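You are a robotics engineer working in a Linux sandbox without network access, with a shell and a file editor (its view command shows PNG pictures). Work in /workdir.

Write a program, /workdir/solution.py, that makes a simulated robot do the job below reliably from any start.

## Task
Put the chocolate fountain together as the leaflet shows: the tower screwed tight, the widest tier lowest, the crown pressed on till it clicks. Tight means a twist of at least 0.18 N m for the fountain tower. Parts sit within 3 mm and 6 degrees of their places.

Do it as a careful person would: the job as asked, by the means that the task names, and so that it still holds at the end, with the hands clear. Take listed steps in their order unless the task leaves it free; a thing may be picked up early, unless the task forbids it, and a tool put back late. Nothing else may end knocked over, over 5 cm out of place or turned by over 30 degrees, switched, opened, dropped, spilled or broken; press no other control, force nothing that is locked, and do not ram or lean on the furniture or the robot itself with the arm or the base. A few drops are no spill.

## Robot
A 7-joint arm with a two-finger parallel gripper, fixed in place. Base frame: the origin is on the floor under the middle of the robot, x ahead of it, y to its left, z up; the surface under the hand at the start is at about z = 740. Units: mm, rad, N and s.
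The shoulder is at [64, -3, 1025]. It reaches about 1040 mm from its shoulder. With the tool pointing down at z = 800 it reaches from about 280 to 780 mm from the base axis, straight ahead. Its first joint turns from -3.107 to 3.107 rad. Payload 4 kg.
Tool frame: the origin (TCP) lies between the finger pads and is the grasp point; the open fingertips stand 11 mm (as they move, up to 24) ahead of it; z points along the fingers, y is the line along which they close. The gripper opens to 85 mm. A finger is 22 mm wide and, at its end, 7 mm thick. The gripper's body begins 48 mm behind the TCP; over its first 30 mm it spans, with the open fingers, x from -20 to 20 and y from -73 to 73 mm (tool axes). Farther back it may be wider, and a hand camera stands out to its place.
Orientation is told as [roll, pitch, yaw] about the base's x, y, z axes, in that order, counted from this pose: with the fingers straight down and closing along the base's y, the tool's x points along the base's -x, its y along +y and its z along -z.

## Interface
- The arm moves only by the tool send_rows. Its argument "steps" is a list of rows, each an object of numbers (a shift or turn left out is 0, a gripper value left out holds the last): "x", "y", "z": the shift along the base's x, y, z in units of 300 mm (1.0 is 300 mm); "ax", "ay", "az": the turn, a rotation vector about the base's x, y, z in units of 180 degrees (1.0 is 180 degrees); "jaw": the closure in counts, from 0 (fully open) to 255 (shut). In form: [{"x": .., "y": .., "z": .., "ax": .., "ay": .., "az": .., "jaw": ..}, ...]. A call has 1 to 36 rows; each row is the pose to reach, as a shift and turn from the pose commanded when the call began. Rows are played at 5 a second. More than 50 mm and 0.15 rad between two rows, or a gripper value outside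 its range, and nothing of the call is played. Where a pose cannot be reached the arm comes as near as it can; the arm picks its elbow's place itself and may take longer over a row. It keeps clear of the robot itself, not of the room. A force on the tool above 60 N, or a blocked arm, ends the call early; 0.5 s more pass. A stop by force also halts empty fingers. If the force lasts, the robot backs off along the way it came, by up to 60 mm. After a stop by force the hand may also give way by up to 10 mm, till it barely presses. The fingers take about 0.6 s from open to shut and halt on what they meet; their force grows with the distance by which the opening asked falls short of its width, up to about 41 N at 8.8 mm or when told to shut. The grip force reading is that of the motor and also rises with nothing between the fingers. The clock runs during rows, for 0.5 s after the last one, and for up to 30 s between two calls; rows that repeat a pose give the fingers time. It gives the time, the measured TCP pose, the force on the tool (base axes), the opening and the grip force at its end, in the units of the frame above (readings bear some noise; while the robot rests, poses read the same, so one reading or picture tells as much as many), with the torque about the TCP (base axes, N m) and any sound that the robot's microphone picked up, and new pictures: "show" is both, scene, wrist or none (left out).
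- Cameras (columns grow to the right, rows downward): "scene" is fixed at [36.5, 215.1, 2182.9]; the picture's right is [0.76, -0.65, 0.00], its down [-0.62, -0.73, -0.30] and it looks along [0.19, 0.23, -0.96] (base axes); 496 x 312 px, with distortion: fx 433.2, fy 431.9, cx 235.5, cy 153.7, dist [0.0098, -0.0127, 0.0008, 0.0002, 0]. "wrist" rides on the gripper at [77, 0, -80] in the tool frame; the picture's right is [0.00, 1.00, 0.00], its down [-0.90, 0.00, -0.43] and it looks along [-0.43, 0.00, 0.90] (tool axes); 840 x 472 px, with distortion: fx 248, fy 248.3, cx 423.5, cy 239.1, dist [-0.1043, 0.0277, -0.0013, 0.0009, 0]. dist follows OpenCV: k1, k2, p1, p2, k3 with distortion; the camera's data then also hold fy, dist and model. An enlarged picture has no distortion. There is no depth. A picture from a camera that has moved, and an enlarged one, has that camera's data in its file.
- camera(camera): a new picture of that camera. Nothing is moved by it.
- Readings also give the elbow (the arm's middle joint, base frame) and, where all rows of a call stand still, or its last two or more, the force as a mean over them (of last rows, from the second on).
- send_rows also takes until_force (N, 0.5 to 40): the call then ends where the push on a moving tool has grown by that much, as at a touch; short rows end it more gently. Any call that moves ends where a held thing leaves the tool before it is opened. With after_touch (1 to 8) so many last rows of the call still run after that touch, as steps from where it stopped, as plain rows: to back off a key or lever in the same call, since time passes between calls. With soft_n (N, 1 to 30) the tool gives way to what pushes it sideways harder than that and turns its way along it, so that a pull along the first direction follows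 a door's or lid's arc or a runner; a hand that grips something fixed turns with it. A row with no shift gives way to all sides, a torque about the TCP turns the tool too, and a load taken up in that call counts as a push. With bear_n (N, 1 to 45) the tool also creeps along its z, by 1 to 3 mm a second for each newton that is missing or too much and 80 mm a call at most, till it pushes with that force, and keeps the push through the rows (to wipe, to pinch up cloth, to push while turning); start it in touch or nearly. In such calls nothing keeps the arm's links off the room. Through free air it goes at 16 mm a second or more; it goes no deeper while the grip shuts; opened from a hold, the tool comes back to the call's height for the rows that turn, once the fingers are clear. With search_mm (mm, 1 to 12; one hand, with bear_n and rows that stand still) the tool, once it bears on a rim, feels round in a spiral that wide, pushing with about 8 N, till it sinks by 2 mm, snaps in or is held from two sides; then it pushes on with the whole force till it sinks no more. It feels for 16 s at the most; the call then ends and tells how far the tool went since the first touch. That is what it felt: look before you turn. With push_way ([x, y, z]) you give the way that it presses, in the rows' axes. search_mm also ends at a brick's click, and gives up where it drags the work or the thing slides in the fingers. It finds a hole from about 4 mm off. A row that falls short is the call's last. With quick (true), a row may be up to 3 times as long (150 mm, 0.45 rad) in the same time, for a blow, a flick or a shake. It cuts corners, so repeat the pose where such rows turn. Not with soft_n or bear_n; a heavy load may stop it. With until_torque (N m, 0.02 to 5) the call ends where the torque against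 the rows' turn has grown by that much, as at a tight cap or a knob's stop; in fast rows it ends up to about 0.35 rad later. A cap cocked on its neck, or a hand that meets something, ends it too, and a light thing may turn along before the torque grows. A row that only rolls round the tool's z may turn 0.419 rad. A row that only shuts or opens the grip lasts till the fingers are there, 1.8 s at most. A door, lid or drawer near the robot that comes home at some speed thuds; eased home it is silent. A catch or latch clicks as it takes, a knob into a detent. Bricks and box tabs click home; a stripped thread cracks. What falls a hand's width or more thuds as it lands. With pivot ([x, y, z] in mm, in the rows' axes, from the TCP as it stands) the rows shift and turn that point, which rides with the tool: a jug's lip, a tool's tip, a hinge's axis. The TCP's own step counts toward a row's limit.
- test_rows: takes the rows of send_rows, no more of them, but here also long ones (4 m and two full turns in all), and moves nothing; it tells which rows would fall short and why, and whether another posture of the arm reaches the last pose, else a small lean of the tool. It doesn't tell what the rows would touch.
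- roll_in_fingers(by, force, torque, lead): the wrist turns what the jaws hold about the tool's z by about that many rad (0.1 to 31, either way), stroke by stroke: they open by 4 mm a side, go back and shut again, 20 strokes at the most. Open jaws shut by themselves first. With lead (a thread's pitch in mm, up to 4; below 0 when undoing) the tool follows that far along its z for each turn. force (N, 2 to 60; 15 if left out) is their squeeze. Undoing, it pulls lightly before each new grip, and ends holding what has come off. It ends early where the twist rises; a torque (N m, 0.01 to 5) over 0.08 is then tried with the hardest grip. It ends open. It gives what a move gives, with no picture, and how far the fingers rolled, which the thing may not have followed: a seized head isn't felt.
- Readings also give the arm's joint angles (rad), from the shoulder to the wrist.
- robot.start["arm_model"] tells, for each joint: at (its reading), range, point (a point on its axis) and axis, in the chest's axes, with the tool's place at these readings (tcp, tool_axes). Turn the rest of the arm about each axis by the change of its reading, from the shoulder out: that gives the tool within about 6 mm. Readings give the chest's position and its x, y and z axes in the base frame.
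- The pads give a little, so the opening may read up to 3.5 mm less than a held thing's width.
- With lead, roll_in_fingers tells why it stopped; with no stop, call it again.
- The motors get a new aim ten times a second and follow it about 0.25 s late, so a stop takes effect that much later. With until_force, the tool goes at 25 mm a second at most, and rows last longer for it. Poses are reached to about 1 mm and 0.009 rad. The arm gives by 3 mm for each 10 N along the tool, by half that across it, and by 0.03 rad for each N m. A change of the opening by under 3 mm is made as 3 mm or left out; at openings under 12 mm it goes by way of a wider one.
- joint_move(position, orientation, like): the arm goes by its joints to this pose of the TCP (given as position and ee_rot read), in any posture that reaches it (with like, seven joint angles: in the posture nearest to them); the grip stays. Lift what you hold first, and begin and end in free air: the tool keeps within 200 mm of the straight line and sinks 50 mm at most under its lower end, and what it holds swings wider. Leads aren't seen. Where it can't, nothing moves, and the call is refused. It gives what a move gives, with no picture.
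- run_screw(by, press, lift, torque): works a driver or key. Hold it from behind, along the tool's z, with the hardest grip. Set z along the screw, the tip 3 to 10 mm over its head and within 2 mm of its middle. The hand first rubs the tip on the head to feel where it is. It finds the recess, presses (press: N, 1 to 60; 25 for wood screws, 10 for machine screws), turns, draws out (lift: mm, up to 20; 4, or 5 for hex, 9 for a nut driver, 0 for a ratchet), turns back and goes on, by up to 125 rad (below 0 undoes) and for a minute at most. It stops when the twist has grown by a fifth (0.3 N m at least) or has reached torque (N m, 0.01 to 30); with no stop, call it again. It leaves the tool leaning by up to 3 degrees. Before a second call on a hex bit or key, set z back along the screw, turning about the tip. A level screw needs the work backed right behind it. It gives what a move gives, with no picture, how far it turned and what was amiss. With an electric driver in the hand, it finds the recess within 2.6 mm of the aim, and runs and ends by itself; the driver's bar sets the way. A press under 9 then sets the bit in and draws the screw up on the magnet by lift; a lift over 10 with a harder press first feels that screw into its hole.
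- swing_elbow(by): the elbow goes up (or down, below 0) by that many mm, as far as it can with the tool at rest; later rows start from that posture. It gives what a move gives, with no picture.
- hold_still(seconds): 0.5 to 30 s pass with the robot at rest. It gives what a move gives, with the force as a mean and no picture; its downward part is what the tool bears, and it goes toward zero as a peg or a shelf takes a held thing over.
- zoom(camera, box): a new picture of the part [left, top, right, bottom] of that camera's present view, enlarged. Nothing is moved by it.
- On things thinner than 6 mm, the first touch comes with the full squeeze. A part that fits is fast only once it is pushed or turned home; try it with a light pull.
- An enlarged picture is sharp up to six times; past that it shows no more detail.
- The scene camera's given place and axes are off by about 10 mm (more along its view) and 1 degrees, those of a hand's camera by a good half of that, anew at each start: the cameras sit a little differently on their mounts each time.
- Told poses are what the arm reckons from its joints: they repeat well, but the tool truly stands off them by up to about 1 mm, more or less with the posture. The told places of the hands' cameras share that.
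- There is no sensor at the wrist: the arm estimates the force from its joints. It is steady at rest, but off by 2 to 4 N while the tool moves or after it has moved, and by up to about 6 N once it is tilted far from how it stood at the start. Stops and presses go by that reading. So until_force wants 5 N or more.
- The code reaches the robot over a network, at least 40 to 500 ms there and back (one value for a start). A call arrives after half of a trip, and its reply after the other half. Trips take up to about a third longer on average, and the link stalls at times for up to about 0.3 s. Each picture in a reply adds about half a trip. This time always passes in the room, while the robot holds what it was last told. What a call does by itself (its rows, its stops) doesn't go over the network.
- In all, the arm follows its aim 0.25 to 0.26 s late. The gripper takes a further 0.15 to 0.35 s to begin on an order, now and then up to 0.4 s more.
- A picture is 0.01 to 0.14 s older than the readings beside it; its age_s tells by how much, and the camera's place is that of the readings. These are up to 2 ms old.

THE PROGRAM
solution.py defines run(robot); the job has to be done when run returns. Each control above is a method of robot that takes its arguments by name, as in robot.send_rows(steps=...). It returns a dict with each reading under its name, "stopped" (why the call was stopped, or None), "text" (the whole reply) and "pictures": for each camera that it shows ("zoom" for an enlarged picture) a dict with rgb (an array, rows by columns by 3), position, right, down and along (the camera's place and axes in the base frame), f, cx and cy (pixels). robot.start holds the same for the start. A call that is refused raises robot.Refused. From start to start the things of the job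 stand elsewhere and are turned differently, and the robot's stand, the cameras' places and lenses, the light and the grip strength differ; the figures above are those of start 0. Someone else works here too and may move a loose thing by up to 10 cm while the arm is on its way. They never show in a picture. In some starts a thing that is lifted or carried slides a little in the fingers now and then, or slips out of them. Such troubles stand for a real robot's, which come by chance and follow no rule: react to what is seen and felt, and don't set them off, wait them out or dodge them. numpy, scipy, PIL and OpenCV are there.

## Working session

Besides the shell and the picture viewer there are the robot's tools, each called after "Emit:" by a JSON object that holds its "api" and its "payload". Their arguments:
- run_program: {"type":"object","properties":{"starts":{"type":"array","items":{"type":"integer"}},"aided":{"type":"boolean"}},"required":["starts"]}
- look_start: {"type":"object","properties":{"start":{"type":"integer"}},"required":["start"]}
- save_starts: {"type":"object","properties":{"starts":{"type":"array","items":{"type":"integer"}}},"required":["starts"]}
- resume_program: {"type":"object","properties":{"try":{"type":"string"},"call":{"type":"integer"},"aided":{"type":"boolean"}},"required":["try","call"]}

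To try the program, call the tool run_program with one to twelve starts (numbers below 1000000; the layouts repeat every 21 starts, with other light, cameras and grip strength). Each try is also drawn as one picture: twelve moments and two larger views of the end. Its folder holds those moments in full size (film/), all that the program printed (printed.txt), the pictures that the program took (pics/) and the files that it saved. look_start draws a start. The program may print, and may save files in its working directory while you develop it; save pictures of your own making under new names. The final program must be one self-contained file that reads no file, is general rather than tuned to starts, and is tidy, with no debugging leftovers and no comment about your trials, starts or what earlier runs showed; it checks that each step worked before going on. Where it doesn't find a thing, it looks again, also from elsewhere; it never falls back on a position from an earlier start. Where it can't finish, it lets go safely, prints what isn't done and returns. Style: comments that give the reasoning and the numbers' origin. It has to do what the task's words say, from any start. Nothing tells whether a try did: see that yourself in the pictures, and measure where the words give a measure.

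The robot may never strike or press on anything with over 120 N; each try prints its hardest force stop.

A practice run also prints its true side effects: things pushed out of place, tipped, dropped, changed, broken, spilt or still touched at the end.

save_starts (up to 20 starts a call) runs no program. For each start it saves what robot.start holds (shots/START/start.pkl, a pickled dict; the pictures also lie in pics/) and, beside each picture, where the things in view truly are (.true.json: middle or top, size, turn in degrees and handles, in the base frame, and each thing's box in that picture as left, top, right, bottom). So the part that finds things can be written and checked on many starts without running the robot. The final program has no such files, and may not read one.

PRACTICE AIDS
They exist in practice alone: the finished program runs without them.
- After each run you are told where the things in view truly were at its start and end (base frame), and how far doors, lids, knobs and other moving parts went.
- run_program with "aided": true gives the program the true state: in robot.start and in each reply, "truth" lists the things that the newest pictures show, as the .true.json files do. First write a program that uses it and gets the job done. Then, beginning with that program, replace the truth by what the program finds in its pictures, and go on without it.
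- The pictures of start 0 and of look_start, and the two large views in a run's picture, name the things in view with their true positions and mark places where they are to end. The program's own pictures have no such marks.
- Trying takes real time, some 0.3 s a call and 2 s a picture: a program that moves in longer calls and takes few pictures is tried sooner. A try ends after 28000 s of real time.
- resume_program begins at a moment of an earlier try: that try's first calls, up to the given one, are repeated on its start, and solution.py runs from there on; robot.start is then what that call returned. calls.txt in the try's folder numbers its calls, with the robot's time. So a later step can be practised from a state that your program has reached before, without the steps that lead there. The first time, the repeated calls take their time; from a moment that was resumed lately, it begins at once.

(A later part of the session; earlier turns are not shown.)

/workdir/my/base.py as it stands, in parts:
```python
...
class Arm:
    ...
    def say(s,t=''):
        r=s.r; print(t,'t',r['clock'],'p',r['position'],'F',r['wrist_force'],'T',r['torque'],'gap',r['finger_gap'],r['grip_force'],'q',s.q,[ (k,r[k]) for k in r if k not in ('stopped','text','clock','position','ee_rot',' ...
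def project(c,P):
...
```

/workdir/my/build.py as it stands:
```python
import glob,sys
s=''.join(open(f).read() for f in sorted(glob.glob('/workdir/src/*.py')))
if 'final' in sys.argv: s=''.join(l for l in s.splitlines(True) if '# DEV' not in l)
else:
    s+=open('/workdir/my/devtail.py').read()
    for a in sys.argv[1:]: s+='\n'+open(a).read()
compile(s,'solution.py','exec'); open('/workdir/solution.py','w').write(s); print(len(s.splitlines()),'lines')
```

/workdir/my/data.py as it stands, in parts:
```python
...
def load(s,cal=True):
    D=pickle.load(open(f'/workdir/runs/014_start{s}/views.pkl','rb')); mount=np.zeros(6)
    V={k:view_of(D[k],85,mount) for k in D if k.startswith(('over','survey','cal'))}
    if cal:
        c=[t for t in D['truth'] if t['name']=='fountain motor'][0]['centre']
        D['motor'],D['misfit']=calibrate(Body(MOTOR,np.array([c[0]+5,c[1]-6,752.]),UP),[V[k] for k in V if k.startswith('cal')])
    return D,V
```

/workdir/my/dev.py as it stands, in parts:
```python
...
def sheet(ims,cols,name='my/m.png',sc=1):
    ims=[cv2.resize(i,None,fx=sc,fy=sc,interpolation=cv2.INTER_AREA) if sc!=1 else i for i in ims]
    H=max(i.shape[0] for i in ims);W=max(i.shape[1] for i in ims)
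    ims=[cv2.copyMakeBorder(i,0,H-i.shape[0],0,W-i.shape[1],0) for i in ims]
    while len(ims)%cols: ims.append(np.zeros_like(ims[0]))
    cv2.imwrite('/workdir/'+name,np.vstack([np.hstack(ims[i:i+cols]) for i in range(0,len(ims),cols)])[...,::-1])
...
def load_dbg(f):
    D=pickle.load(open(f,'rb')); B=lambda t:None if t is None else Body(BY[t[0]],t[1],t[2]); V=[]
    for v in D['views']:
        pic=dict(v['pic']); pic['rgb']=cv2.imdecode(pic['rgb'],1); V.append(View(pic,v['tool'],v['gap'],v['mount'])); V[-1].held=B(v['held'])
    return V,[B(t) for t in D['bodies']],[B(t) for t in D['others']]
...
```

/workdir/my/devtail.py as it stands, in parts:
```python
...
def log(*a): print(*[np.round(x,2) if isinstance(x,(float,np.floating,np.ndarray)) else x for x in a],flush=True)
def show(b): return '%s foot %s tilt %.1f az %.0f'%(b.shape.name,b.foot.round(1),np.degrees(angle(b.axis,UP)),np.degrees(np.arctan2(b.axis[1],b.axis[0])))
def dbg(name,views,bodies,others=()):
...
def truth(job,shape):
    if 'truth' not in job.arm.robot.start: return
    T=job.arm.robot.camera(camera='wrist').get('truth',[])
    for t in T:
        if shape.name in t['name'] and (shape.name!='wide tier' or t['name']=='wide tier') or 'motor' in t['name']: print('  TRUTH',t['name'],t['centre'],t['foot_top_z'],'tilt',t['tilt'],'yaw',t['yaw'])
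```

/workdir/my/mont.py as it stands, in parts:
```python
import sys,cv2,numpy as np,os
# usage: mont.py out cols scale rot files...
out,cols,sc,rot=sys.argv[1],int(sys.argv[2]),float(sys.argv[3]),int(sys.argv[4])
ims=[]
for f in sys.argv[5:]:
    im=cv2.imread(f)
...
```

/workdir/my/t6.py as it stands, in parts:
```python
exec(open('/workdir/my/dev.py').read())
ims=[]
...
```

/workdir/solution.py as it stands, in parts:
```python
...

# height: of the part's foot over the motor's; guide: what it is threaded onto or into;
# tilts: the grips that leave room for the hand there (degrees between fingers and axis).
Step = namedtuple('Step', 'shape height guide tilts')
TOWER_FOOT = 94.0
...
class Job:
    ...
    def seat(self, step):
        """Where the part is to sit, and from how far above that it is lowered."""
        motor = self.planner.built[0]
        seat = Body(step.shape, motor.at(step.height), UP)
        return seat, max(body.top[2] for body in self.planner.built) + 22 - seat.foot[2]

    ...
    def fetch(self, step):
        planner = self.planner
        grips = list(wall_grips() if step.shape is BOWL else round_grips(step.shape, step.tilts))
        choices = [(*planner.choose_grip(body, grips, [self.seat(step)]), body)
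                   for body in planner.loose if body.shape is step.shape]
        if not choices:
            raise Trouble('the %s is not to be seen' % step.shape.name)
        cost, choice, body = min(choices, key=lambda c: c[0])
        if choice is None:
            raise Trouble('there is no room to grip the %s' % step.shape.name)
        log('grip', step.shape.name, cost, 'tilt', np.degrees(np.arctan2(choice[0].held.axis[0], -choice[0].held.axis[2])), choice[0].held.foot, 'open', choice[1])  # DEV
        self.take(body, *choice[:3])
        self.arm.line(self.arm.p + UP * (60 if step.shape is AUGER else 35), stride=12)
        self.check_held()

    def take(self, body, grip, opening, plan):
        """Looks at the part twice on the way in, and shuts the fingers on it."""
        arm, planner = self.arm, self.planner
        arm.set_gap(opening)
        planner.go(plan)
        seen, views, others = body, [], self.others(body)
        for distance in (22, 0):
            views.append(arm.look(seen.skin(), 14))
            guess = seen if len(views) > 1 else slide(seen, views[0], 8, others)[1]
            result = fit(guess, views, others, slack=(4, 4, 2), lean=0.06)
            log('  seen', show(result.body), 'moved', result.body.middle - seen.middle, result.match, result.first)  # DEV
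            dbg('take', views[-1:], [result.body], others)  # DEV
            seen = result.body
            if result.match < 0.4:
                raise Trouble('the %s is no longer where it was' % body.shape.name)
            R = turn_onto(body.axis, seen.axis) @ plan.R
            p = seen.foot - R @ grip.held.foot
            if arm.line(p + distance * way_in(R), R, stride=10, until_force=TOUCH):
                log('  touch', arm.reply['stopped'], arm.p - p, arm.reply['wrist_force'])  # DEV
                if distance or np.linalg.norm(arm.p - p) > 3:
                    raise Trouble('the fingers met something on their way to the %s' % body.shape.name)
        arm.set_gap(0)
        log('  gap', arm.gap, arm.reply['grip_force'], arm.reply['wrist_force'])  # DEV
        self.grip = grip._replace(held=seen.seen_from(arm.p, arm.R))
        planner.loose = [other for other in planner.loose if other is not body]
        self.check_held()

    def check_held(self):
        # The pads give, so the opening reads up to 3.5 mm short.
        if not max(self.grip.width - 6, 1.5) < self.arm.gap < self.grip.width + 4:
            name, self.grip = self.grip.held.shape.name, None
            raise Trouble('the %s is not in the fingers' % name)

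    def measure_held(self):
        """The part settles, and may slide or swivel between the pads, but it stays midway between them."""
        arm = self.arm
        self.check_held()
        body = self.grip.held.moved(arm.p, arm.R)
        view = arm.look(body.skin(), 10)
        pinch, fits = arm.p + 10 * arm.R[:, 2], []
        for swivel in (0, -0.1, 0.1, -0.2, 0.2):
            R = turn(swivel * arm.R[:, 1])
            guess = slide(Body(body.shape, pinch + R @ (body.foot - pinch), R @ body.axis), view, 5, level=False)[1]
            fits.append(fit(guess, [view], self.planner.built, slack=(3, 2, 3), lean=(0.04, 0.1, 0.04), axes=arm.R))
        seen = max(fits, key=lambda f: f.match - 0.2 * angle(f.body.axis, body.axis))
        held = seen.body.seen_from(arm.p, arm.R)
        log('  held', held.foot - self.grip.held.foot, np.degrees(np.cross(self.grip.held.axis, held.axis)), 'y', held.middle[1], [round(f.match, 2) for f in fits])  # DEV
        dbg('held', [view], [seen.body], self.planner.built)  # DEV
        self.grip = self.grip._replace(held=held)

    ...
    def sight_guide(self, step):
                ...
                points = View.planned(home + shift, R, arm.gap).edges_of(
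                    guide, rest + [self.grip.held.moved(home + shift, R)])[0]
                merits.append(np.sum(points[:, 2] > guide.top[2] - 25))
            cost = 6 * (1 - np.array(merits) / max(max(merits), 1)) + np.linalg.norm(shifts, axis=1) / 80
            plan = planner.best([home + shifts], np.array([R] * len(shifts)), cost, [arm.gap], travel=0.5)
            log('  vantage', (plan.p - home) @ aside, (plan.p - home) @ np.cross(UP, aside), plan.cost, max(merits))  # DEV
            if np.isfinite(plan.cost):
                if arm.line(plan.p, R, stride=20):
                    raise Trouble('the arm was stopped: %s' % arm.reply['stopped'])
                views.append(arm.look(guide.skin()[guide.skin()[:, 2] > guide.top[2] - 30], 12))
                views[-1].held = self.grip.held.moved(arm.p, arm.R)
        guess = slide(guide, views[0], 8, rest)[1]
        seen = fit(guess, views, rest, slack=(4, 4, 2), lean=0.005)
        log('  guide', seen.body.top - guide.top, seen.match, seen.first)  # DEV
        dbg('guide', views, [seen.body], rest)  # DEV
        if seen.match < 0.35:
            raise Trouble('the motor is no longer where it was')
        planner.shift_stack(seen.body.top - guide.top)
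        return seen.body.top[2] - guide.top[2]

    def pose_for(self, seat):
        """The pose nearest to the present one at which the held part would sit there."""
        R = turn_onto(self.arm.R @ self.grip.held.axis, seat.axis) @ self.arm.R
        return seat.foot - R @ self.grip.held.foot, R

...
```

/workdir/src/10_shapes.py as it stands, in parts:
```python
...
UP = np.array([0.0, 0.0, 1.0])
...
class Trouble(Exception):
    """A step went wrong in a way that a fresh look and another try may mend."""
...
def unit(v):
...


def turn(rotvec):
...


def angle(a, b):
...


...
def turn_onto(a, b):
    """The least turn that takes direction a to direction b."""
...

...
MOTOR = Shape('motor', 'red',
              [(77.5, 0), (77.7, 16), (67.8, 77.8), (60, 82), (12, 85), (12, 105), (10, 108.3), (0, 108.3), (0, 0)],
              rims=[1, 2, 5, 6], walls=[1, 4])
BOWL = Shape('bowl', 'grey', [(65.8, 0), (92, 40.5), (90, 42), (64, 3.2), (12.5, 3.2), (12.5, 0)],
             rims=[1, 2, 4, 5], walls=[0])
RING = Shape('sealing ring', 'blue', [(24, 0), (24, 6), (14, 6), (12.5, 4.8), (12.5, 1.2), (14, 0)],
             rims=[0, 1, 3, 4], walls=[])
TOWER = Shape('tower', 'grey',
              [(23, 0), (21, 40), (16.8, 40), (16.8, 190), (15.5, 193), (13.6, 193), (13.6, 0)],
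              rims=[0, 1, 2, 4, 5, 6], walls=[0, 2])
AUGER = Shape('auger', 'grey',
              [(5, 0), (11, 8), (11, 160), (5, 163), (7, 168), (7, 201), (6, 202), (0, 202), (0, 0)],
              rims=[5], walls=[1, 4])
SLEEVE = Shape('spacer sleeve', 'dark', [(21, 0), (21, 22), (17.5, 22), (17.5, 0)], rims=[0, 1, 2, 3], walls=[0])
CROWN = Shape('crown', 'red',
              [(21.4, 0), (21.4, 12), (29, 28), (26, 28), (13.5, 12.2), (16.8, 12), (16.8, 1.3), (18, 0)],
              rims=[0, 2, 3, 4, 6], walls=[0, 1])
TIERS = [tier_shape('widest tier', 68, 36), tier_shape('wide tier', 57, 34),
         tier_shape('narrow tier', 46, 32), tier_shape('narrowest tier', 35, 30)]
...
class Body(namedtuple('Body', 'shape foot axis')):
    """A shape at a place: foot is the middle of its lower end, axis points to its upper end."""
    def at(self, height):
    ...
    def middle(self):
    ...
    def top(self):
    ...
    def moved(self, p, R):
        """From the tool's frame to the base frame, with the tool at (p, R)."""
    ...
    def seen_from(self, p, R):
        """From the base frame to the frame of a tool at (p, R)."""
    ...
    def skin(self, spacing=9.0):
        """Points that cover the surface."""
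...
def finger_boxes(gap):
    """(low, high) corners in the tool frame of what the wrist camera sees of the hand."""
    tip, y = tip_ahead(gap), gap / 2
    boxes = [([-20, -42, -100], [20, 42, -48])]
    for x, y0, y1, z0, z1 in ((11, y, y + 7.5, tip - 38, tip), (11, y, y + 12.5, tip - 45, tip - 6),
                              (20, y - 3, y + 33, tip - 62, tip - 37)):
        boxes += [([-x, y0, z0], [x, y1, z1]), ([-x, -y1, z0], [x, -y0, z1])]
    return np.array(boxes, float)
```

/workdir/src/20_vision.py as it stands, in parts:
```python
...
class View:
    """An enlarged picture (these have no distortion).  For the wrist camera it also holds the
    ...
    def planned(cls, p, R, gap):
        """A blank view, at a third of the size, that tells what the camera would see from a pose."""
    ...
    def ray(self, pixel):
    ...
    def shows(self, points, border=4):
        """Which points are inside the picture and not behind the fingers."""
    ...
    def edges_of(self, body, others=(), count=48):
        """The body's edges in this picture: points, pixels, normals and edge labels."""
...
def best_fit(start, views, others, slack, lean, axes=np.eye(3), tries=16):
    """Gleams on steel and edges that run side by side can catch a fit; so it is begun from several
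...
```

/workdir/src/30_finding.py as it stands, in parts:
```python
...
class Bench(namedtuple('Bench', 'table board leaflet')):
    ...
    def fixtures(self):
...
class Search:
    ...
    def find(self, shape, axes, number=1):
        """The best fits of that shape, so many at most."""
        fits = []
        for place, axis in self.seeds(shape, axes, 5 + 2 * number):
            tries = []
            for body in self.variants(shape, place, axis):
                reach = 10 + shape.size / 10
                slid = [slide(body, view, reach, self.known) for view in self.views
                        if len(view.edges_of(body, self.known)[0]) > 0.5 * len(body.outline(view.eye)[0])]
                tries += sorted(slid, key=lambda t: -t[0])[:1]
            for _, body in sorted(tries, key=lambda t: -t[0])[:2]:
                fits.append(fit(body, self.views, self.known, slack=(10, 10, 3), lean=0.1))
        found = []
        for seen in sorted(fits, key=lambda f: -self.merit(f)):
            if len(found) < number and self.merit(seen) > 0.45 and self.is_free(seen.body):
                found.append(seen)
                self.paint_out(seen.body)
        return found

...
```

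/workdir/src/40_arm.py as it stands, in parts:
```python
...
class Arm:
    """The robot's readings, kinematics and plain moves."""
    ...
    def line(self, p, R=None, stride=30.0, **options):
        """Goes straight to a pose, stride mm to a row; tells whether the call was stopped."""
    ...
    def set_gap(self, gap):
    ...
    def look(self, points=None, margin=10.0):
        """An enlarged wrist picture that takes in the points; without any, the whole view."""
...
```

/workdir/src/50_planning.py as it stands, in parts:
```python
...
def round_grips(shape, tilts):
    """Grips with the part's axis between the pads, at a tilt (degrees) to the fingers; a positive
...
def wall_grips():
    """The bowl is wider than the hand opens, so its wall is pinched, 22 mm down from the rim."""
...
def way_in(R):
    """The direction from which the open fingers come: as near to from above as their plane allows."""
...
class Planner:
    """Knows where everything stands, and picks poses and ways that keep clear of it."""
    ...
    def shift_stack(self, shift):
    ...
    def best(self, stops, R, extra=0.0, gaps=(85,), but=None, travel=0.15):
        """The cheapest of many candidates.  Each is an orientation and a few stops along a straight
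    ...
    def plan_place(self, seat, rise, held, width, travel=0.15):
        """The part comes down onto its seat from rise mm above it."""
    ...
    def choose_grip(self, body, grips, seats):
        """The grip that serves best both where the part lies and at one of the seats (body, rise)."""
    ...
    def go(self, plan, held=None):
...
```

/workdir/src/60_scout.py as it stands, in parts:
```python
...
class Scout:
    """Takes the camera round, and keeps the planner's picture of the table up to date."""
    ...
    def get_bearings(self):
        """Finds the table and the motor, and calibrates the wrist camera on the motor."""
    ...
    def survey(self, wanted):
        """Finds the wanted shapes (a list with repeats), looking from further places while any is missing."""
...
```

```bash
cd /workdir && python3 - <<'EOF'
p='/workdir/src/30_finding.py'; s=open(p).read()
s=s.replace('''        found = []
        for seen in sorted(fits''','''        if shape is TOWER and fits:
            fits.append(best_fit(max(fits, key=self.merit).body, self.views, self.known, (5, 5, 3), 0.04))
        found = []
        for seen in sorted(fits''',1)
open(p,'w').write(s)
EOF
cat > src/70_job.py <<'EOF'


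# --------------------------------------------------------------------------------- the job

# height: of the part's foot over the motor's; guide: what it is threaded onto or into;
# tilts: the grips that leave room for the hand there (degrees between fingers and axis).
Step = namedtuple('Step', 'shape height guide tilts')
TOWER_FOOT = 94.0
ABOVE, BESIDE = (0, 15, -15, 30, -30, 45, 60), (60, 68, 76)
STEPS = [Step(BOWL, 85.0, MOTOR, None), Step(RING, 88.2, MOTOR, ABOVE),
         Step(TOWER, TOWER_FOOT, MOTOR, (60, 75, 90, 45, 105, 0)), Step(AUGER, 108.0, TOWER, ABOVE)]
for k, tier in enumerate(TIERS):     # a collar and a sleeve take up 40 mm of the tower between them
    if k:
        STEPS.append(Step(SLEEVE, TOWER_FOOT + 18 + 40 * k, TOWER, BESIDE))
    STEPS.append(Step(tier, TOWER_FOOT + 58 + 40 * k - tier.height, TOWER, BESIDE + ((45, 30, 15, 0) if k == 3 else ())))
STEPS.append(Step(CROWN, TOWER_FOOT + 181, TOWER, ABOVE))

TOUCH = 7.0       # N; the force reading is off by up to 4 N while the arm moves


class Job:
    def __init__(self, robot):
        self.arm = Arm(robot)
        self.planner = Planner(self.arm)
        self.scout = Scout(self.planner)
        self.steps = list(STEPS)
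        self.grip = None

    def seat(self, step):
        """Where the part is to sit, and from how far above that it is lowered."""
        motor = self.planner.built[0]
        seat = Body(step.shape, motor.at(step.height), UP)
        return seat, max(body.top[2] for body in self.planner.built) + 22 - seat.foot[2]

    def others(self, but=None):
        planner = self.planner
        return [body for body in planner.loose + planner.built + planner.bench.fixtures() if body is not but]

    # ---- picking up

    def fetch(self, step):
        planner = self.planner
        grips = list(wall_grips() if step.shape is BOWL else round_grips(step.shape, step.tilts))
        choices = [(*planner.choose_grip(body, grips, [self.seat(step)]), body)
                   for body in planner.loose if body.shape is step.shape]
        if not choices:
            raise Trouble('the %s is not to be seen' % step.shape.name)
        cost, choice, body = min(choices, key=lambda c: c[0])
        if choice is None:
            raise Trouble('there is no room to grip the %s' % step.shape.name)
        log('grip', step.shape.name, cost, 'tilt', np.degrees(np.arctan2(choice[0].held.axis[0], -choice[0].held.axis[2])), choice[0].held.foot, 'open', choice[1])  # DEV
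        self.take(body, *choice[:3])
        self.arm.line(self.arm.p + UP * (60 if step.shape is AUGER else 35), stride=12)
        self.check_held()

    def take(self, body, grip, opening, plan):
        """Looks at the part twice on the way in, and shuts the fingers on it."""
        arm, planner = self.arm, self.planner
        arm.set_gap(opening)
        planner.go(plan)
        seen, views, others = body, [], self.others(body)
        for distance in (22, 0):
            views.append(arm.look(seen.skin(), 14))
            result = best_fit(seen, views, others, slack=(4, 4, 2), lean=0.05)
            log('  seen', show(result.body), 'moved', result.body.middle - seen.middle, result.match, result.first)  # DEV
            dbg('take', views[-1:], [result.body], others)  # DEV
            seen = result.body
            if result.match < 0.4:
                raise Trouble('the %s is no longer where it was' % body.shape.name)
            R = turn_onto(body.axis, seen.axis) @ plan.R
            p = seen.foot - R @ grip.held.foot
            if arm.line(p + distance * way_in(R), R, stride=10, until_force=TOUCH):
                log('  touch', arm.reply['stopped'], arm.p - p, arm.reply['wrist_force'])  # DEV
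                if distance or np.linalg.norm(arm.p - p) > 3:
                    raise Trouble('the fingers met something on their way to the %s' % body.shape.name)
        # The rubber ring has to stay round to pass the stud, so it is squeezed only lightly.
        arm.set_gap(grip.width - 2 if body.shape is RING else 0)
        log('  gap', arm.gap, arm.reply['grip_force'], arm.reply['wrist_force'])  # DEV
        self.grip = grip._replace(held=seen.seen_from(arm.p, arm.R))
        planner.loose = [other for other in planner.loose if other is not body]
        self.check_held()

    def check_held(self):
        # The pads give, so the opening reads up to 3.5 mm short.
        if not max(self.grip.width - 6, 1.5) < self.arm.gap < self.grip.width + 4:
            name, self.grip = self.grip.held.shape.name, None
            raise Trouble('the %s is not in the fingers' % name)

    def measure_held(self):
        """The part settles, and may slide or swivel between the pads, but it stays midway between them."""
        arm = self.arm
        self.check_held()
        body = self.grip.held.moved(arm.p, arm.R)
        view = arm.look(body.skin(), 10)
        body = self.grip.held.moved(arm.p, arm.R)
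        seen = best_fit(body, [view], self.planner.built, slack=(3, 2, 3), lean=(0.03, 0.08, 0.03), axes=arm.R)
        held = seen.body.seen_from(arm.p, arm.R)
        log('  held', held.foot - self.grip.held.foot, np.degrees(np.cross(self.grip.held.axis, held.axis)), 'y', held.middle[1], held.axis[1], seen.match, seen.first)  # DEV
        dbg('held', [view], [seen.body], self.planner.built)  # DEV
        self.grip = self.grip._replace(held=held)

    # ---- putting on

    def sight_guide(self, step):
        """Measures the top of the stud or the tower from both sides, if it can without turning the
        hand: the camera's errors are then the same as on the held part, and cancel."""
        arm, planner, held = self.arm, self.planner, self.grip.held
        guide = next(body for body in planner.built if body.shape is step.guide)
        rest = [body for body in planner.built if body is not guide]
        home, level, views = arm.p, arm.R, []
        aside = unit(level[:, 1] * [1, 1, 0])
        for side in (1, -1):
            moves = np.array(list(itertools.product((20, 40, 70, 110), (0, -35, 35, -70, 70, -120, 120), (0, 0.45))))
            p = home + moves[:, :2] @ [side * aside, np.cross(UP, aside)]
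            R = level @ turn(np.outer(moves[:, 2], [0, -1, 0]))
            merits = np.array([np.sum(View.planned(*pose, arm.gap).edges_of(guide, rest + [held.moved(*pose)])[0][:, 2]
                                      > guide.top[2] - 25) for pose in zip(p, R)])
            cost = 6 * (1 - merits / max(merits.max(), 1)) + np.linalg.norm(p - home, axis=1) / 80 + 4 * moves[:, 2]
            plan = planner.best([p], R, cost, [arm.gap], travel=0.5)
            log('  vantage', (plan.p - home) @ aside, (plan.p - home) @ np.cross(UP, aside), angle(plan.R[:, 2], level[:, 2]), plan.cost, max(merits))  # DEV
            if np.isfinite(plan.cost):
                if arm.line(plan.p, plan.R, stride=20):
                    raise Trouble('the arm was stopped: %s' % arm.reply['stopped'])
                views.append(arm.look(guide.skin()[guide.skin()[:, 2] > guide.top[2] - 30], 12))
                views[-1].held = held.moved(arm.p, arm.R)
        arm.line(home, level, stride=20)
        seen = best_fit(guide, views, rest, slack=(3, 3, 1.5), lean=0.005)
        log('  guide', seen.body.top - guide.top, seen.match, seen.first)  # DEV
        dbg('guide', views, [seen.body], rest)  # DEV
        if seen.match < 0.35:
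            raise Trouble('the motor is no longer where it was')
        planner.shift_stack(seen.body.top - guide.top)

    def pose_for(self, seat):
        """The pose nearest to the present one at which the held part would sit there."""
        R = turn_onto(self.arm.R @ self.grip.held.axis, seat.axis) @ self.arm.R
        return seat.foot - R @ self.grip.held.foot, R

    def put_on(self, step):
        arm, planner = self.arm, self.planner
        seat, rise = self.seat(step)
        planner.go(planner.plan_place(seat, rise, self.grip.held, self.grip.width), self.grip.held)
        self.measure_held()
        p, R = self.pose_for(seat)
        arm.line(p + rise * UP, R, stride=10)
        self.sight_guide(step)
        seat = self.seat(step)[0]
        self.measure_held()
        p, R = self.pose_for(seat)
        arm.line(p + (rise - 12) * UP, R, stride=6)
        log('  above', arm.p - p, arm.reply['wrist_force'])  # DEV
        truth(self, step.shape)  # DEV
        stopped = arm.line(p - 4 * UP, R, stride=6, until_force=TOUCH)
        log('  down', arm.reply['stopped'] and arm.reply['stopped'][:30], arm.p - p, arm.reply['wrist_force'], arm.reply['torque'], sound(arm))  # DEV
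        self.measure_held()
        log('  part at', show(self.grip.held.moved(arm.p, arm.R)), 'seat', seat.foot)  # DEV
        truth(self, step.shape)  # DEV
        checkpoint(self, 'down')  # DEV
        self.let_go()
        truth(self, step.shape)  # DEV
        planner.built.append(self.seat(step)[0])

    def let_go(self):
        arm = self.arm
        arm.set_gap(min(self.grip.width + 14, 85))
        self.grip = None
        arm.line(arm.p - 45 * arm.R[:, 2], stride=12)

    def run(self):
        if not self.planner.surveyed:
            self.scout.get_bearings()
            self.scout.survey([step.shape for step in self.steps])
        while len(self.steps) > 9:
            checkpoint(self, self.steps[0].shape.name)  # DEV
            self.fetch(self.steps[0])
            self.put_on(self.steps[0])
            self.steps.pop(0)
        checkpoint(self, 'end')  # DEV


def run(robot):
    Job(robot).run()
EOF
cat >> my/devtail.py <<'EOF'
def sound(arm): return [l for l in arm.reply['text'].splitlines() if 'sound' in l or 'heard' in l]
import pickle as _pk
class Counter:
    def __init__(s,robot,n=0): s._r=robot; s.n=n; s.start=robot.start; s.Refused=robot.Refused
    def __getattr__(s,k):
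        f=getattr(s._r,k)
        def g(**kw):
            s.n+=1; return f(**kw)
        return g
def _names():
    d={k:v for k,v in globals().items() if isinstance(v,(type,Shape)) and k not in('tier','Rotation')}
    d.update({'T%d'%i:t for i,t in enumerate(TIERS)}); return d
def checkpoint(job,name):
    ids={id(v):k for k,v in _names().items()}
    class P(_pk.Pickler):
        def persistent_id(s,o): return 'ROBOT' if isinstance(o,Counter) else ids.get(id(o))
    n=job.arm.robot.n
    with open('state_%03d.pkl'%n,'wb') as f: P(f).dump(job)
    print('== checkpoint',n,name,'t=%.0f'%job.arm.reply.get('clock',0),'real %.0f'%(_time.time()-_T0))
def restore(robot,path):
    N=_names(); N['ROBOT']=Counter(robot,int(path[-7:-4]))
    class U(_pk.Unpickler):
        def persistent_load(s,k): return N[k]
    return U(open(path,'rb')).load()
_run=run
def run(robot): _run(Counter(robot))
EOF
python3 my/build.py
```

```text
1441 lines
```

Emit:
{"api": "run_program", "payload": {"starts": [0,3], "aided": true}}

```text
start 0: the program crashed; ended at 200 s after 112 calls; force stops 0; side effects: choc tower is still touched; picture: runs/018_start0/film.png
truly, at the start (base frame, mm): fountain motor middle [261.0, 524.0, 806.0], turned -45.0 degrees; fountain bowl middle [114.0, 788.0, 773.0], turned -45.0 degrees; sealing ring middle [263.0, 719.0, 763.0], turned -45.0 degrees; spiral auger middle [523.0, 456.0, 853.0], turned -45.0 degrees; widest tier middle [85.0, 596.0, 770.0], turned -45.0 degrees; spacer sleeve middle [226.0, 380.0, 763.0], turned 138.0 degrees; wide tier middle [329.0, 344.0, 769.0], turned -45.0 degrees; spacer sleeve middle [611.0, 320.0, 763.0], turned -144.0 degrees; narrow tier middle [-34.0, 688.0, 768.0], turned -45.0 degrees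; spacer sleeve middle [543.0, 357.0, 763.0], turned -42.0 degrees; narrowest tier middle [411.0, 243.0, 767.0], turned -45.0 degrees; fountain tower middle [429.0, 513.0, 772.0], turned -118.0 degrees; fountain crown middle [496.0, 197.0, 766.0], turned -34.0 degrees; fountain board middle [275.0, 538.0, 766.0], turned -45.0 degrees
truly, at the end (base frame, mm): fountain motor middle [261.0, 524.0, 806.0], turned -45.0 degrees; fountain bowl middle [260.0, 525.0, 858.0], turned -24.0 degrees; sealing ring middle [260.0, 524.0, 844.0], turned -55.0 degrees; spiral auger middle [523.0, 456.0, 853.0], turned -45.0 degrees; widest tier middle [85.0, 596.0, 770.0], turned -45.0 degrees; spacer sleeve middle [226.0, 380.0, 763.0], turned 138.0 degrees; wide tier middle [329.0, 344.0, 769.0], turned -45.0 degrees; narrow tier middle [-34.0, 688.0, 768.0], turned -45.0 degrees; spacer sleeve middle [543.0, 357.0, 763.0], turned -42.0 degrees; narrowest tier middle [411.0, 243.0, 767.0], turned -45.0 degrees; fountain tower middle [259.0, 525.0, 996.0], turned -22.0 degrees; fountain board middle [275.0, 538.0, 766.0], turned -45.0 degrees
 0.65 -0.05 0.99 0.99
    [dbg 013 held]
  part at sealing ring foot [261.5 524.4 842. ] tilt 0.4 az -102 seat [261.63 524.76 840.2 ]
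  TRUTH fountain motor [261.0, 524.0, 806.0] [752.0, 860.0] tilt 0 yaw -45.0
  TRUTH sealing ring [260.0, 524.0, 845.0] [842.0, 848.0] tilt 1 yaw -55.0
== checkpoint 84 down t=145 real 94
  TRUTH fountain motor [261.0, 524.0, 806.0] [752.0, 860.0] tilt 0 yaw -45.0
  TRUTH sealing ring [260.0, 524.0, 844.0] [841.0, 847.0] tilt 0 yaw -55.0
== checkpoint 87 tower t=148 real 97
grip tower 3.0 tilt 90.0 [-150.      0.     16.95] open 51.6
  seen tower foot [468.1 601.4 774.9] tilt 91.5 az -117 moved [-5.52  1.2   0.65] 0.76 0.88
    [dbg 014 take]
  seen tower foot [468.2 601.1 775. ] tilt 91.3 az -117 moved [ 0.02 -0.31  0.43] 0.75 0.86
    [dbg 015 take]
  gap 34.0 40.9 [-0.7, -1.2, -0.1]
  route [[ 0.83  0.87  0.02  1.26 -0.28  1.07 -2.7 ]
 [ 0.77  0.52  0.    1.12 -0.22  1.56 -2.8 ]
 [ 0.59  0.71  0.    1.65  1.65 -1.65 -0.78]
 [ 0.59  0.84  0.    1.69  1.66 -1.64 -0.62]] [[ 402.38  466.09  825.25]
 [ 374.56  401.69 1065.08]
 [ 272.34  511.49 1120.69]
 [ 272.29  511.45 1050.74]]
  SWING [ 0.74  0.57  0.02  1.25  0.24  0.76 -2.29] [ 0.69  0.62  0.02  1.39  0.71 -0.04 -1.78] [ 0.67  0.62 -0.    1.39  0.61 -0.04 -1.68] [ 689.16  516.32 1115.85] [ 689.7  516.4 1115.8] [254.1, 148.0, 1367.9] clock: 186.4
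position: [689.7, 516.4, 1115.8]
ee_rot: [-1.125, 0.447, 2.477]
wrist_force: [-0.8, 2.2, -2.3]
torque: [-0.46, -0.56, -0.27]
finger_gap: 
  held [ 0.28  0.16 -1.6 ] [ 0.   -0.66  0.12] y 0.47 0.0 0.8 0.0
    [dbg 016 held]
  vantage 20.0 0.0 0.0 6.4 48
  vantage -20.0 0.0 0.0 6.47 49
  guide [0. 0. 0.] 0.0 0.0
    [dbg 017 guide]
Traceback (most recent call last):
  File "solution.py", line 1441, in run
    def run(robot): _run(Counter(robot))
                    ~~~~^^^^^^^^^^^^^^^^
  File "solution.py", line 1390, in run
    Job(robot).run()
    ~~~~~~~~~~~~~~^^
  File "solution.py", line 1384, in run
    self.put_on(self.steps[0])
    ~~~~~~~~~~~^^^^^^^^^^^^^^^
  File "solution.py", line 1354, in put_on
    self.sight_guide(step)
    ~~~~~~~~~~~~~~~~^^^^^^
  File "solution.py", line 1339, in sight_guide
    raise Trouble('the motor is no longer where it was')
<run_path>.Trouble: the motor is no longer where it was

start 3: the program crashed; ended at 197 s after 117 calls; force stops 0; side effects: choc tower is still touched; picture: runs/018_start3/film.png
truly, at the start (base frame, mm): fountain motor middle [283.0, 304.0, 806.0], turned 136.0 degrees; fountain bowl middle [199.0, 646.0, 773.0], turned -45.0 degrees; sealing ring middle [347.0, 575.0, 763.0], turned -45.0 degrees; spiral auger middle [605.0, 310.0, 853.0], turned -45.0 degrees; widest tier middle [169.0, 453.0, 770.0], turned -45.0 degrees; spacer sleeve middle [698.0, 150.0, 758.0], turned 98.0 degrees; wide tier middle [460.0, 250.0, 769.0], turned -126.0 degrees; spacer sleeve middle [405.0, 407.0, 763.0], turned 2.0 degrees; narrow tier middle [50.0, 547.0, 768.0], turned -45.0 degrees; spacer sleeve middle [758.0, 241.0, 758.0], turned 34.0 degrees; narrowest tier middle [535.0,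 120.0, 767.0], turned 141.0 degrees; fountain tower middle [332.0, 442.0, 772.0], turned -157.0 degrees; fountain crown middle [629.0, 192.0, 766.0], turned 129.0 degrees; fountain board middle [358.0, 395.0, 766.0], turned -45.0 degrees
truly, at the end (base frame, mm): fountain motor middle [283.0, 304.0, 806.0], turned 136.0 degrees; fountain bowl middle [282.0, 304.0, 858.0], turned -10.0 degrees; sealing ring middle [283.0, 304.0, 844.0], turned -51.0 degrees; spiral auger middle [605.0, 310.0, 853.0], turned -45.0 degrees; widest tier middle [169.0, 453.0, 770.0], turned -45.0 degrees; spacer sleeve middle [698.0, 150.0, 758.0], turned 98.0 degrees; wide tier middle [460.0, 250.0, 769.0], turned -126.0 degrees; spacer sleeve middle [405.0, 407.0, 763.0], turned 2.0 degrees; narrow tier middle [50.0, 547.0, 768.0], turned -45.0 degrees; spacer sleeve middle [758.0, 241.0, 758.0], turned 34.0 degrees; narrowest tier middle [535.0, 120.0, 767.0], turned 141.0 degrees; fountain tower middle [283.0, 304.0, 1000.0], turned -79.0 degrees; fountain crown middle [629.0, 192.0, 766.0], turned 129.0 degrees; fountain board middle [358.0, 395.0, 766.0], turned -45.0 degrees
    [dbg 012 held]
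  above [ 0.58 -0.61 48.66] [1.1, -0.8, 1.8]
  TRUTH fountain motor [283.0, 304.0, 806.0] [752.0, 860.0] tilt 0 yaw 136.0
  TRUTH sealing ring [283.0, 304.0, 892.0] [889.0, 895.0] tilt 0 yaw -51.0
  down stopped in row 9: the force on [-0.02 -0.41  2.06] [-0.4, 0.2, 3.0] [-0.04, 0.08, -0.05] []
  held [-0.11  0.03  0.09] [-0.14 -1.8  -0.05] y -0.0 0.03 0.99 0.98
    [dbg 013 held]
  part at sealing ring foot [283.6 303.3 841.8] tilt 1.6 az 129 seat [283.59 303.49 840.2 ]
  TRUTH fountain motor [283.0, 304.0, 806.0] [752.0, 860.0] tilt 0 yaw 136.0
  TRUTH sealing ring [282.0, 304.0, 845.0] [842.0, 849.0] tilt 2 yaw -51.0
== checkpoint 89 down t=149 real 84
  TRUTH fountain motor [283.0, 304.0, 806.0] [752.0, 860.0] tilt 0 yaw 136.0
  TRUTH sealing ring [283.0, 304.0, 844.0] [841.0, 847.0] tilt 0 yaw -51.0
== checkpoint 92 tower t=152 real 86
grip tower 2.4 tilt 90.0 [-100.      0.     11.95] open 51.6
  seen tower foot [423.6 476.1 774.8] tilt 91.2 az -158 moved [ 1.99 -2.99  0.15] 0.82 0.82
    [dbg 014 take]
  seen tower foot [423.7 476.  774.7] tilt 91.1 az -158 moved [ 0.14 -0.05 -0.02] 0.83 0.76
    [dbg 015 take]
  gap 33.3 37.5 [2.9, -1.8, 1.9]
  route [[ 1.12  0.81 -0.    1.41  0.2   1.06  2.3 ]
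 [ 1.02  0.35  0.    1.11 -0.    1.48  0.  ]
 [ 0.06  0.65  0.    2.06  2.   -1.75 -0.38]
 [ 0.06  0.83  0.    2.07  2.02 -1.67 -0.21]] [[ 329.61  440.48  820.38]
 [ 329.05  441.37 1151.69]
 [ 289.43  292.54 1071.02]
 [ 289.41  292.53 1001.1 ]]
  held [-0.11 -0.68 -4.2 ] [ 0.01 -1.79 -0.07] y -0.28 0.0 0.73 0.0
    [dbg 016 held]
  vantage 20.0 -0.0 0.0 6.39 49
  vantage -20.0 0.0 0.0 6.43 46
  guide [0. 0. 0.] 0.0 0.0
    [dbg 017 guide]
Traceback (most recent call last):
  File "solution.py", line 1441, in run
    def run(robot): _run(Counter(robot))
                    ~~~~^^^^^^^^^^^^^^^^
  File "solution.py", line 1390, in run
    Job(robot).run()
    ~~~~~~~~~~~~~~^^
  File "solution.py", line 1384, in run
    self.put_on(self.steps[0])
    ~~~~~~~~~~~^^^^^^^^^^^^^^^
  File "solution.py", line 1354, in put_on
    self.sight_guide(step)
    ~~~~~~~~~~~~~~~~^^^^^^
  File "solution.py", line 1339, in sight_guide
    raise Trouble('the motor is no longer where it was')
<run_path>.Trouble: the motor is no longer where it was
```

```bash
cd /workdir && cat > my/t7.py <<'EOF'
exec(open('/workdir/my/dev.py').read())
for run in ('018_start0','018_start3'):
    V,(b,),O=load_dbg(f'runs/{run}/dbg/016_held.pkl'); home,level=V[0].tool; held=b.seen_from(home,level); guide=O[0]; rest=O[1:]
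    aside=unit(level[:,1]*[1,1,0]); print(level[:,2],np.cross(UP,aside))
    for pitch in (0,.45,.8):
        print('pitch',pitch)
        for a in (20,40,70,110,160):
            row=[]
            for bb in (-250,-180,-120,-70,0,70,120,180,250):
                p=home+a*aside+bb*np.cross(UP,aside); R=level@turn([0,-pitch,0])
                row.append(np.sum(View.planned(p,R,34).edges_of(guide,rest+[held.moved(p,R)])[0][:,2]>guide.top[2]-25))
            print(a,np.array(row))
EOF
python3 my/t7.py; python3 my/mont.py my/m.png 2 0.9 0 runs/018_start0/dbg/016_held0.jpg runs/018_start3/dbg/016_held0.jpg runs/018_start3/dbg/017_guide0.jpg runs/018_start3/dbg/013_held0.jpg
```

```text
[-0.64  0.77  0.  ] [-0.64  0.77  0.  ]
pitch 0
20 [0 0 0 8 0 0 0 0 0]
40 [ 0  1  3 11  0  0  0  0  0]
70 [0 0 0 0 0 0 0 0 0]
110 [0 0 0 0 0 0 0 0 0]
160 [43  0  0  0  0  0  0  0  0]
pitch 0.45
20 [ 0  0  0  0 10  0  0  0  0]
40 [5 0 0 0 8 0 0 0 0]
70 [42 45  6  0  0  0  0  0  0]
110 [45 45 49  1  0  0  0  0  0]
160 [45 45 47  2  0  0  0  0  0]
pitch 0.8
20 [45 51  0  0  0  8  0  0  0]
40 [45 49 16 20  0  7  0  0  0]
70 [45 49 54 54  0  0  0  0  0]
110 [45 49 53 54 15  0  0  0  0]
160 [45 45 49 51 15  0  0  0  0]
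[-0.51  0.86 -0.  ] [-0.51  0.86  0.  ]
pitch 0
20 [0 0 0 0 0 0 0 0 0]
40 [0 0 0 0 0 0 0 0 0]
70 [4 0 0 0 0 0 0 0 0]
110 [40 14  0  0  0  0  0  0  0]
160 [43 28  0  0  0  0  0  0  0]
pitch 0.45
20 [0 0 0 0 0 0 0 0 0]
40 [ 0  0 12  0  0  0  0  0  0]
70 [21 41 49  2  0  0  0  0  0]
110 [43 45 45 35  0  0  0  0  0]
160 [43 45 45 37  0  0  0  0  0]
pitch 0.8
20 [0 0 0 0 0 0 0 0 0]
40 [ 0  0  5 21  0  0  0  0  0]
70 [25 43 51 54  0  0  0  0  0]
110 [45 45 49 54 15  0  0  0  0]
160 [43 45 45 49 32  0  0  0  0]
```

View /workdir/my/m.png

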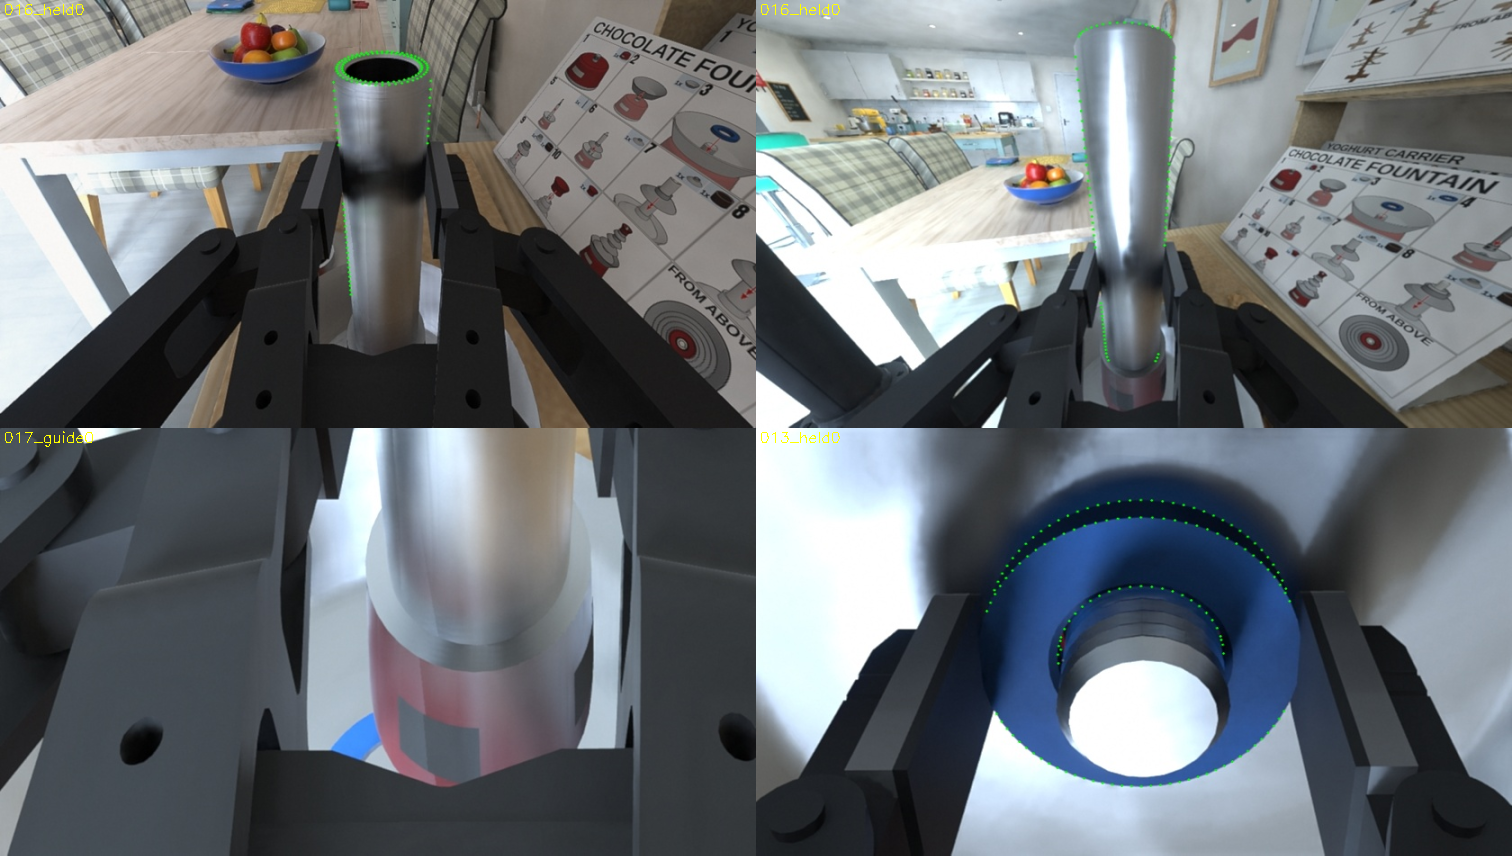

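```bash
cd /workdir && cat > my/t8.py <<'EOF'
exec(open('/workdir/my/dev.py').read())
ims=[]
for f in ('018_start0/dbg/016_held','018_start3/dbg/016_held','018_start3/dbg/014_take','018_start3/dbg/004_held'):
    V,_,_=load_dbg(f'runs/{f}.pkl'); v=V[0]; im=(255*(v.rgb/255.)**.6).astype(np.uint8)
    uv=np.moveaxis(np.indices(im.shape[:2])[::-1],0,-1).reshape(-1,2); m=v.shows(v.eye+400*v.ray(uv)).reshape(im.shape[:2]).astype(np.uint8)
    cv2.drawContours(im,cv2.findContours(m,cv2.RETR_LIST,cv2.CHAIN_APPROX_NONE)[0],-1,(255,0,0),1); ims.append(im); print(v.gap,v.mount)
sheet(ims,2,sc=1)
EOF
python3 my/t8.py
```

```text
34.0 [ 8.57  4.85 -6.31 -0.    0.    0.  ]
33.3 [-7.54  3.87  6.21 -0.    0.01  0.01]
52.5 [-7.54  3.87  6.21 -0.    0.01  0.01]
3.2 [-7.54  3.87  6.21 -0.    0.01  0.01]
```

View /workdir/my/m.png

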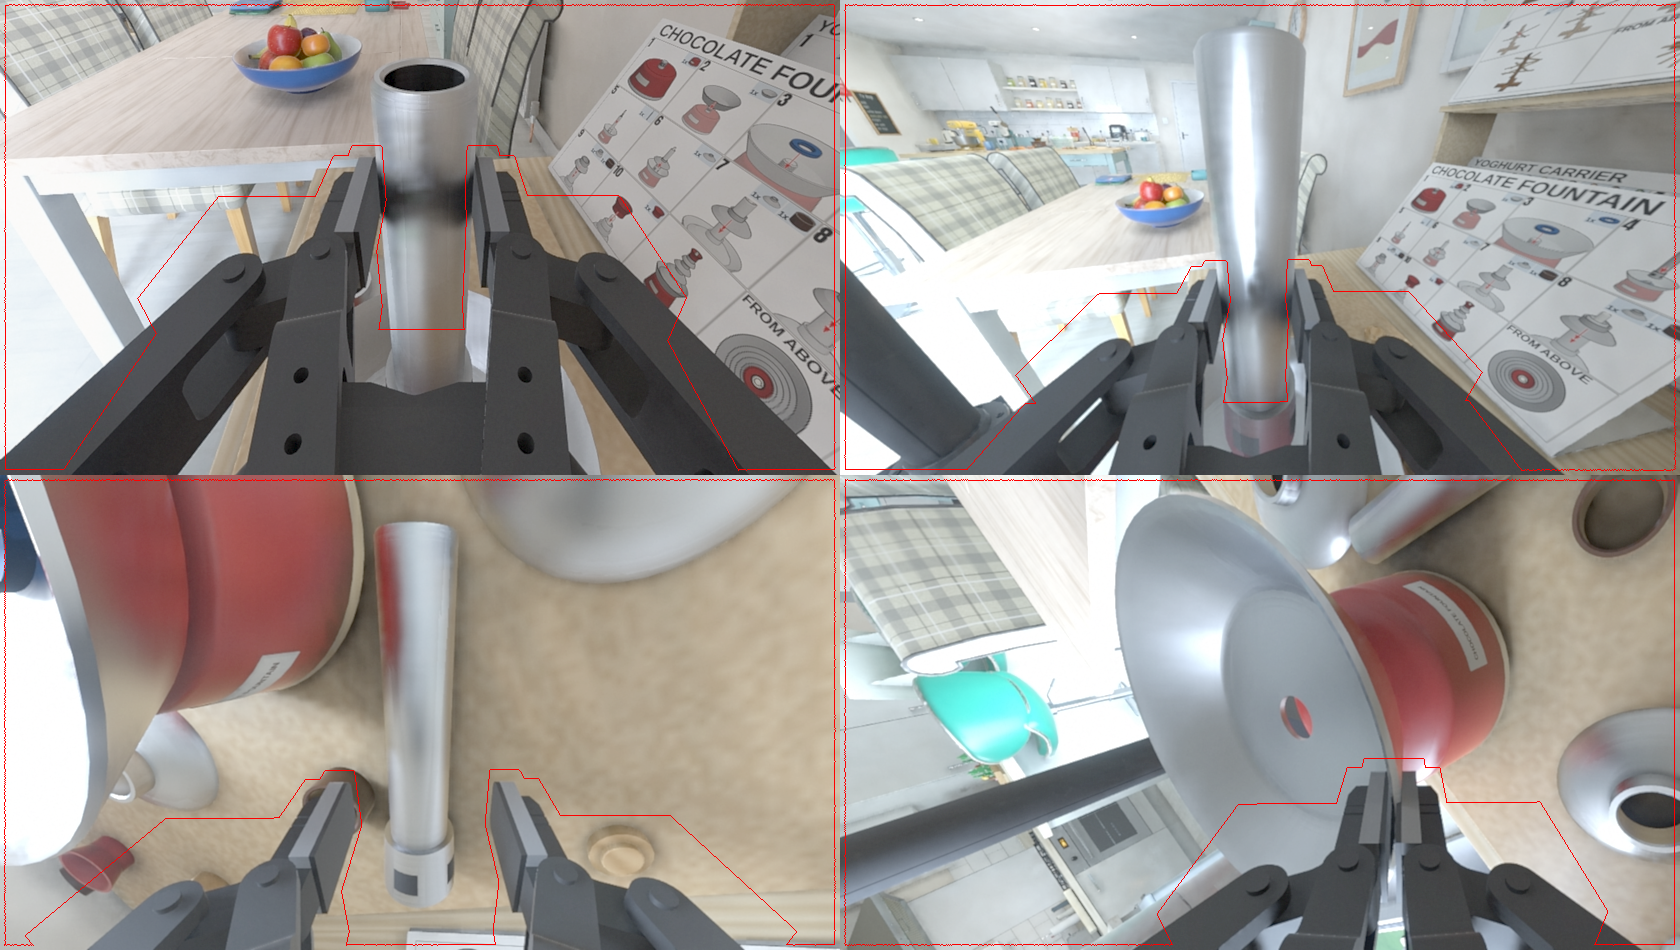

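```bash
cd /workdir && python3 - <<'EOF'
p='/workdir/src/10_shapes.py'; s=open(p).read()
s=s.replace('''    boxes = [([-20, -42, -100], [20, 42, -48])]
    for x, y0, y1, z0, z1 in ((11, y, y + 7.5, tip - 38, tip), (11, y, y + 12.5, tip - 45, tip - 6),
                              (20, y - 3, y + 33, tip - 62, tip - 37)):
''','''    boxes = [([-20, -42, -100], [20, 42, -54])]
    for x, y0, y1, z0, z1 in ((11, y + 0.5, y + 7, tip - 38, tip - 0.5), (11, y + 0.5, y + 12, tip - 45, tip - 6),
                              (19, y + 2, y + 14, tip - 56, tip - 43), (19, 8 + y / 2, y + 14, tip - 90, tip - 56),
                              (13, y + 8, y + 33, tip - 62, tip - 40), (13, y + 20, y + 44, tip - 95, tip - 54)):
''',1); open(p,'w').write(s)
EOF
python3 my/t8.py
```

```text
34.0 [ 8.57  4.85 -6.31 -0.    0.    0.  ]
33.3 [-7.54  3.87  6.21 -0.    0.01  0.01]
52.5 [-7.54  3.87  6.21 -0.    0.01  0.01]
3.2 [-7.54  3.87  6.21 -0.    0.01  0.01]
```

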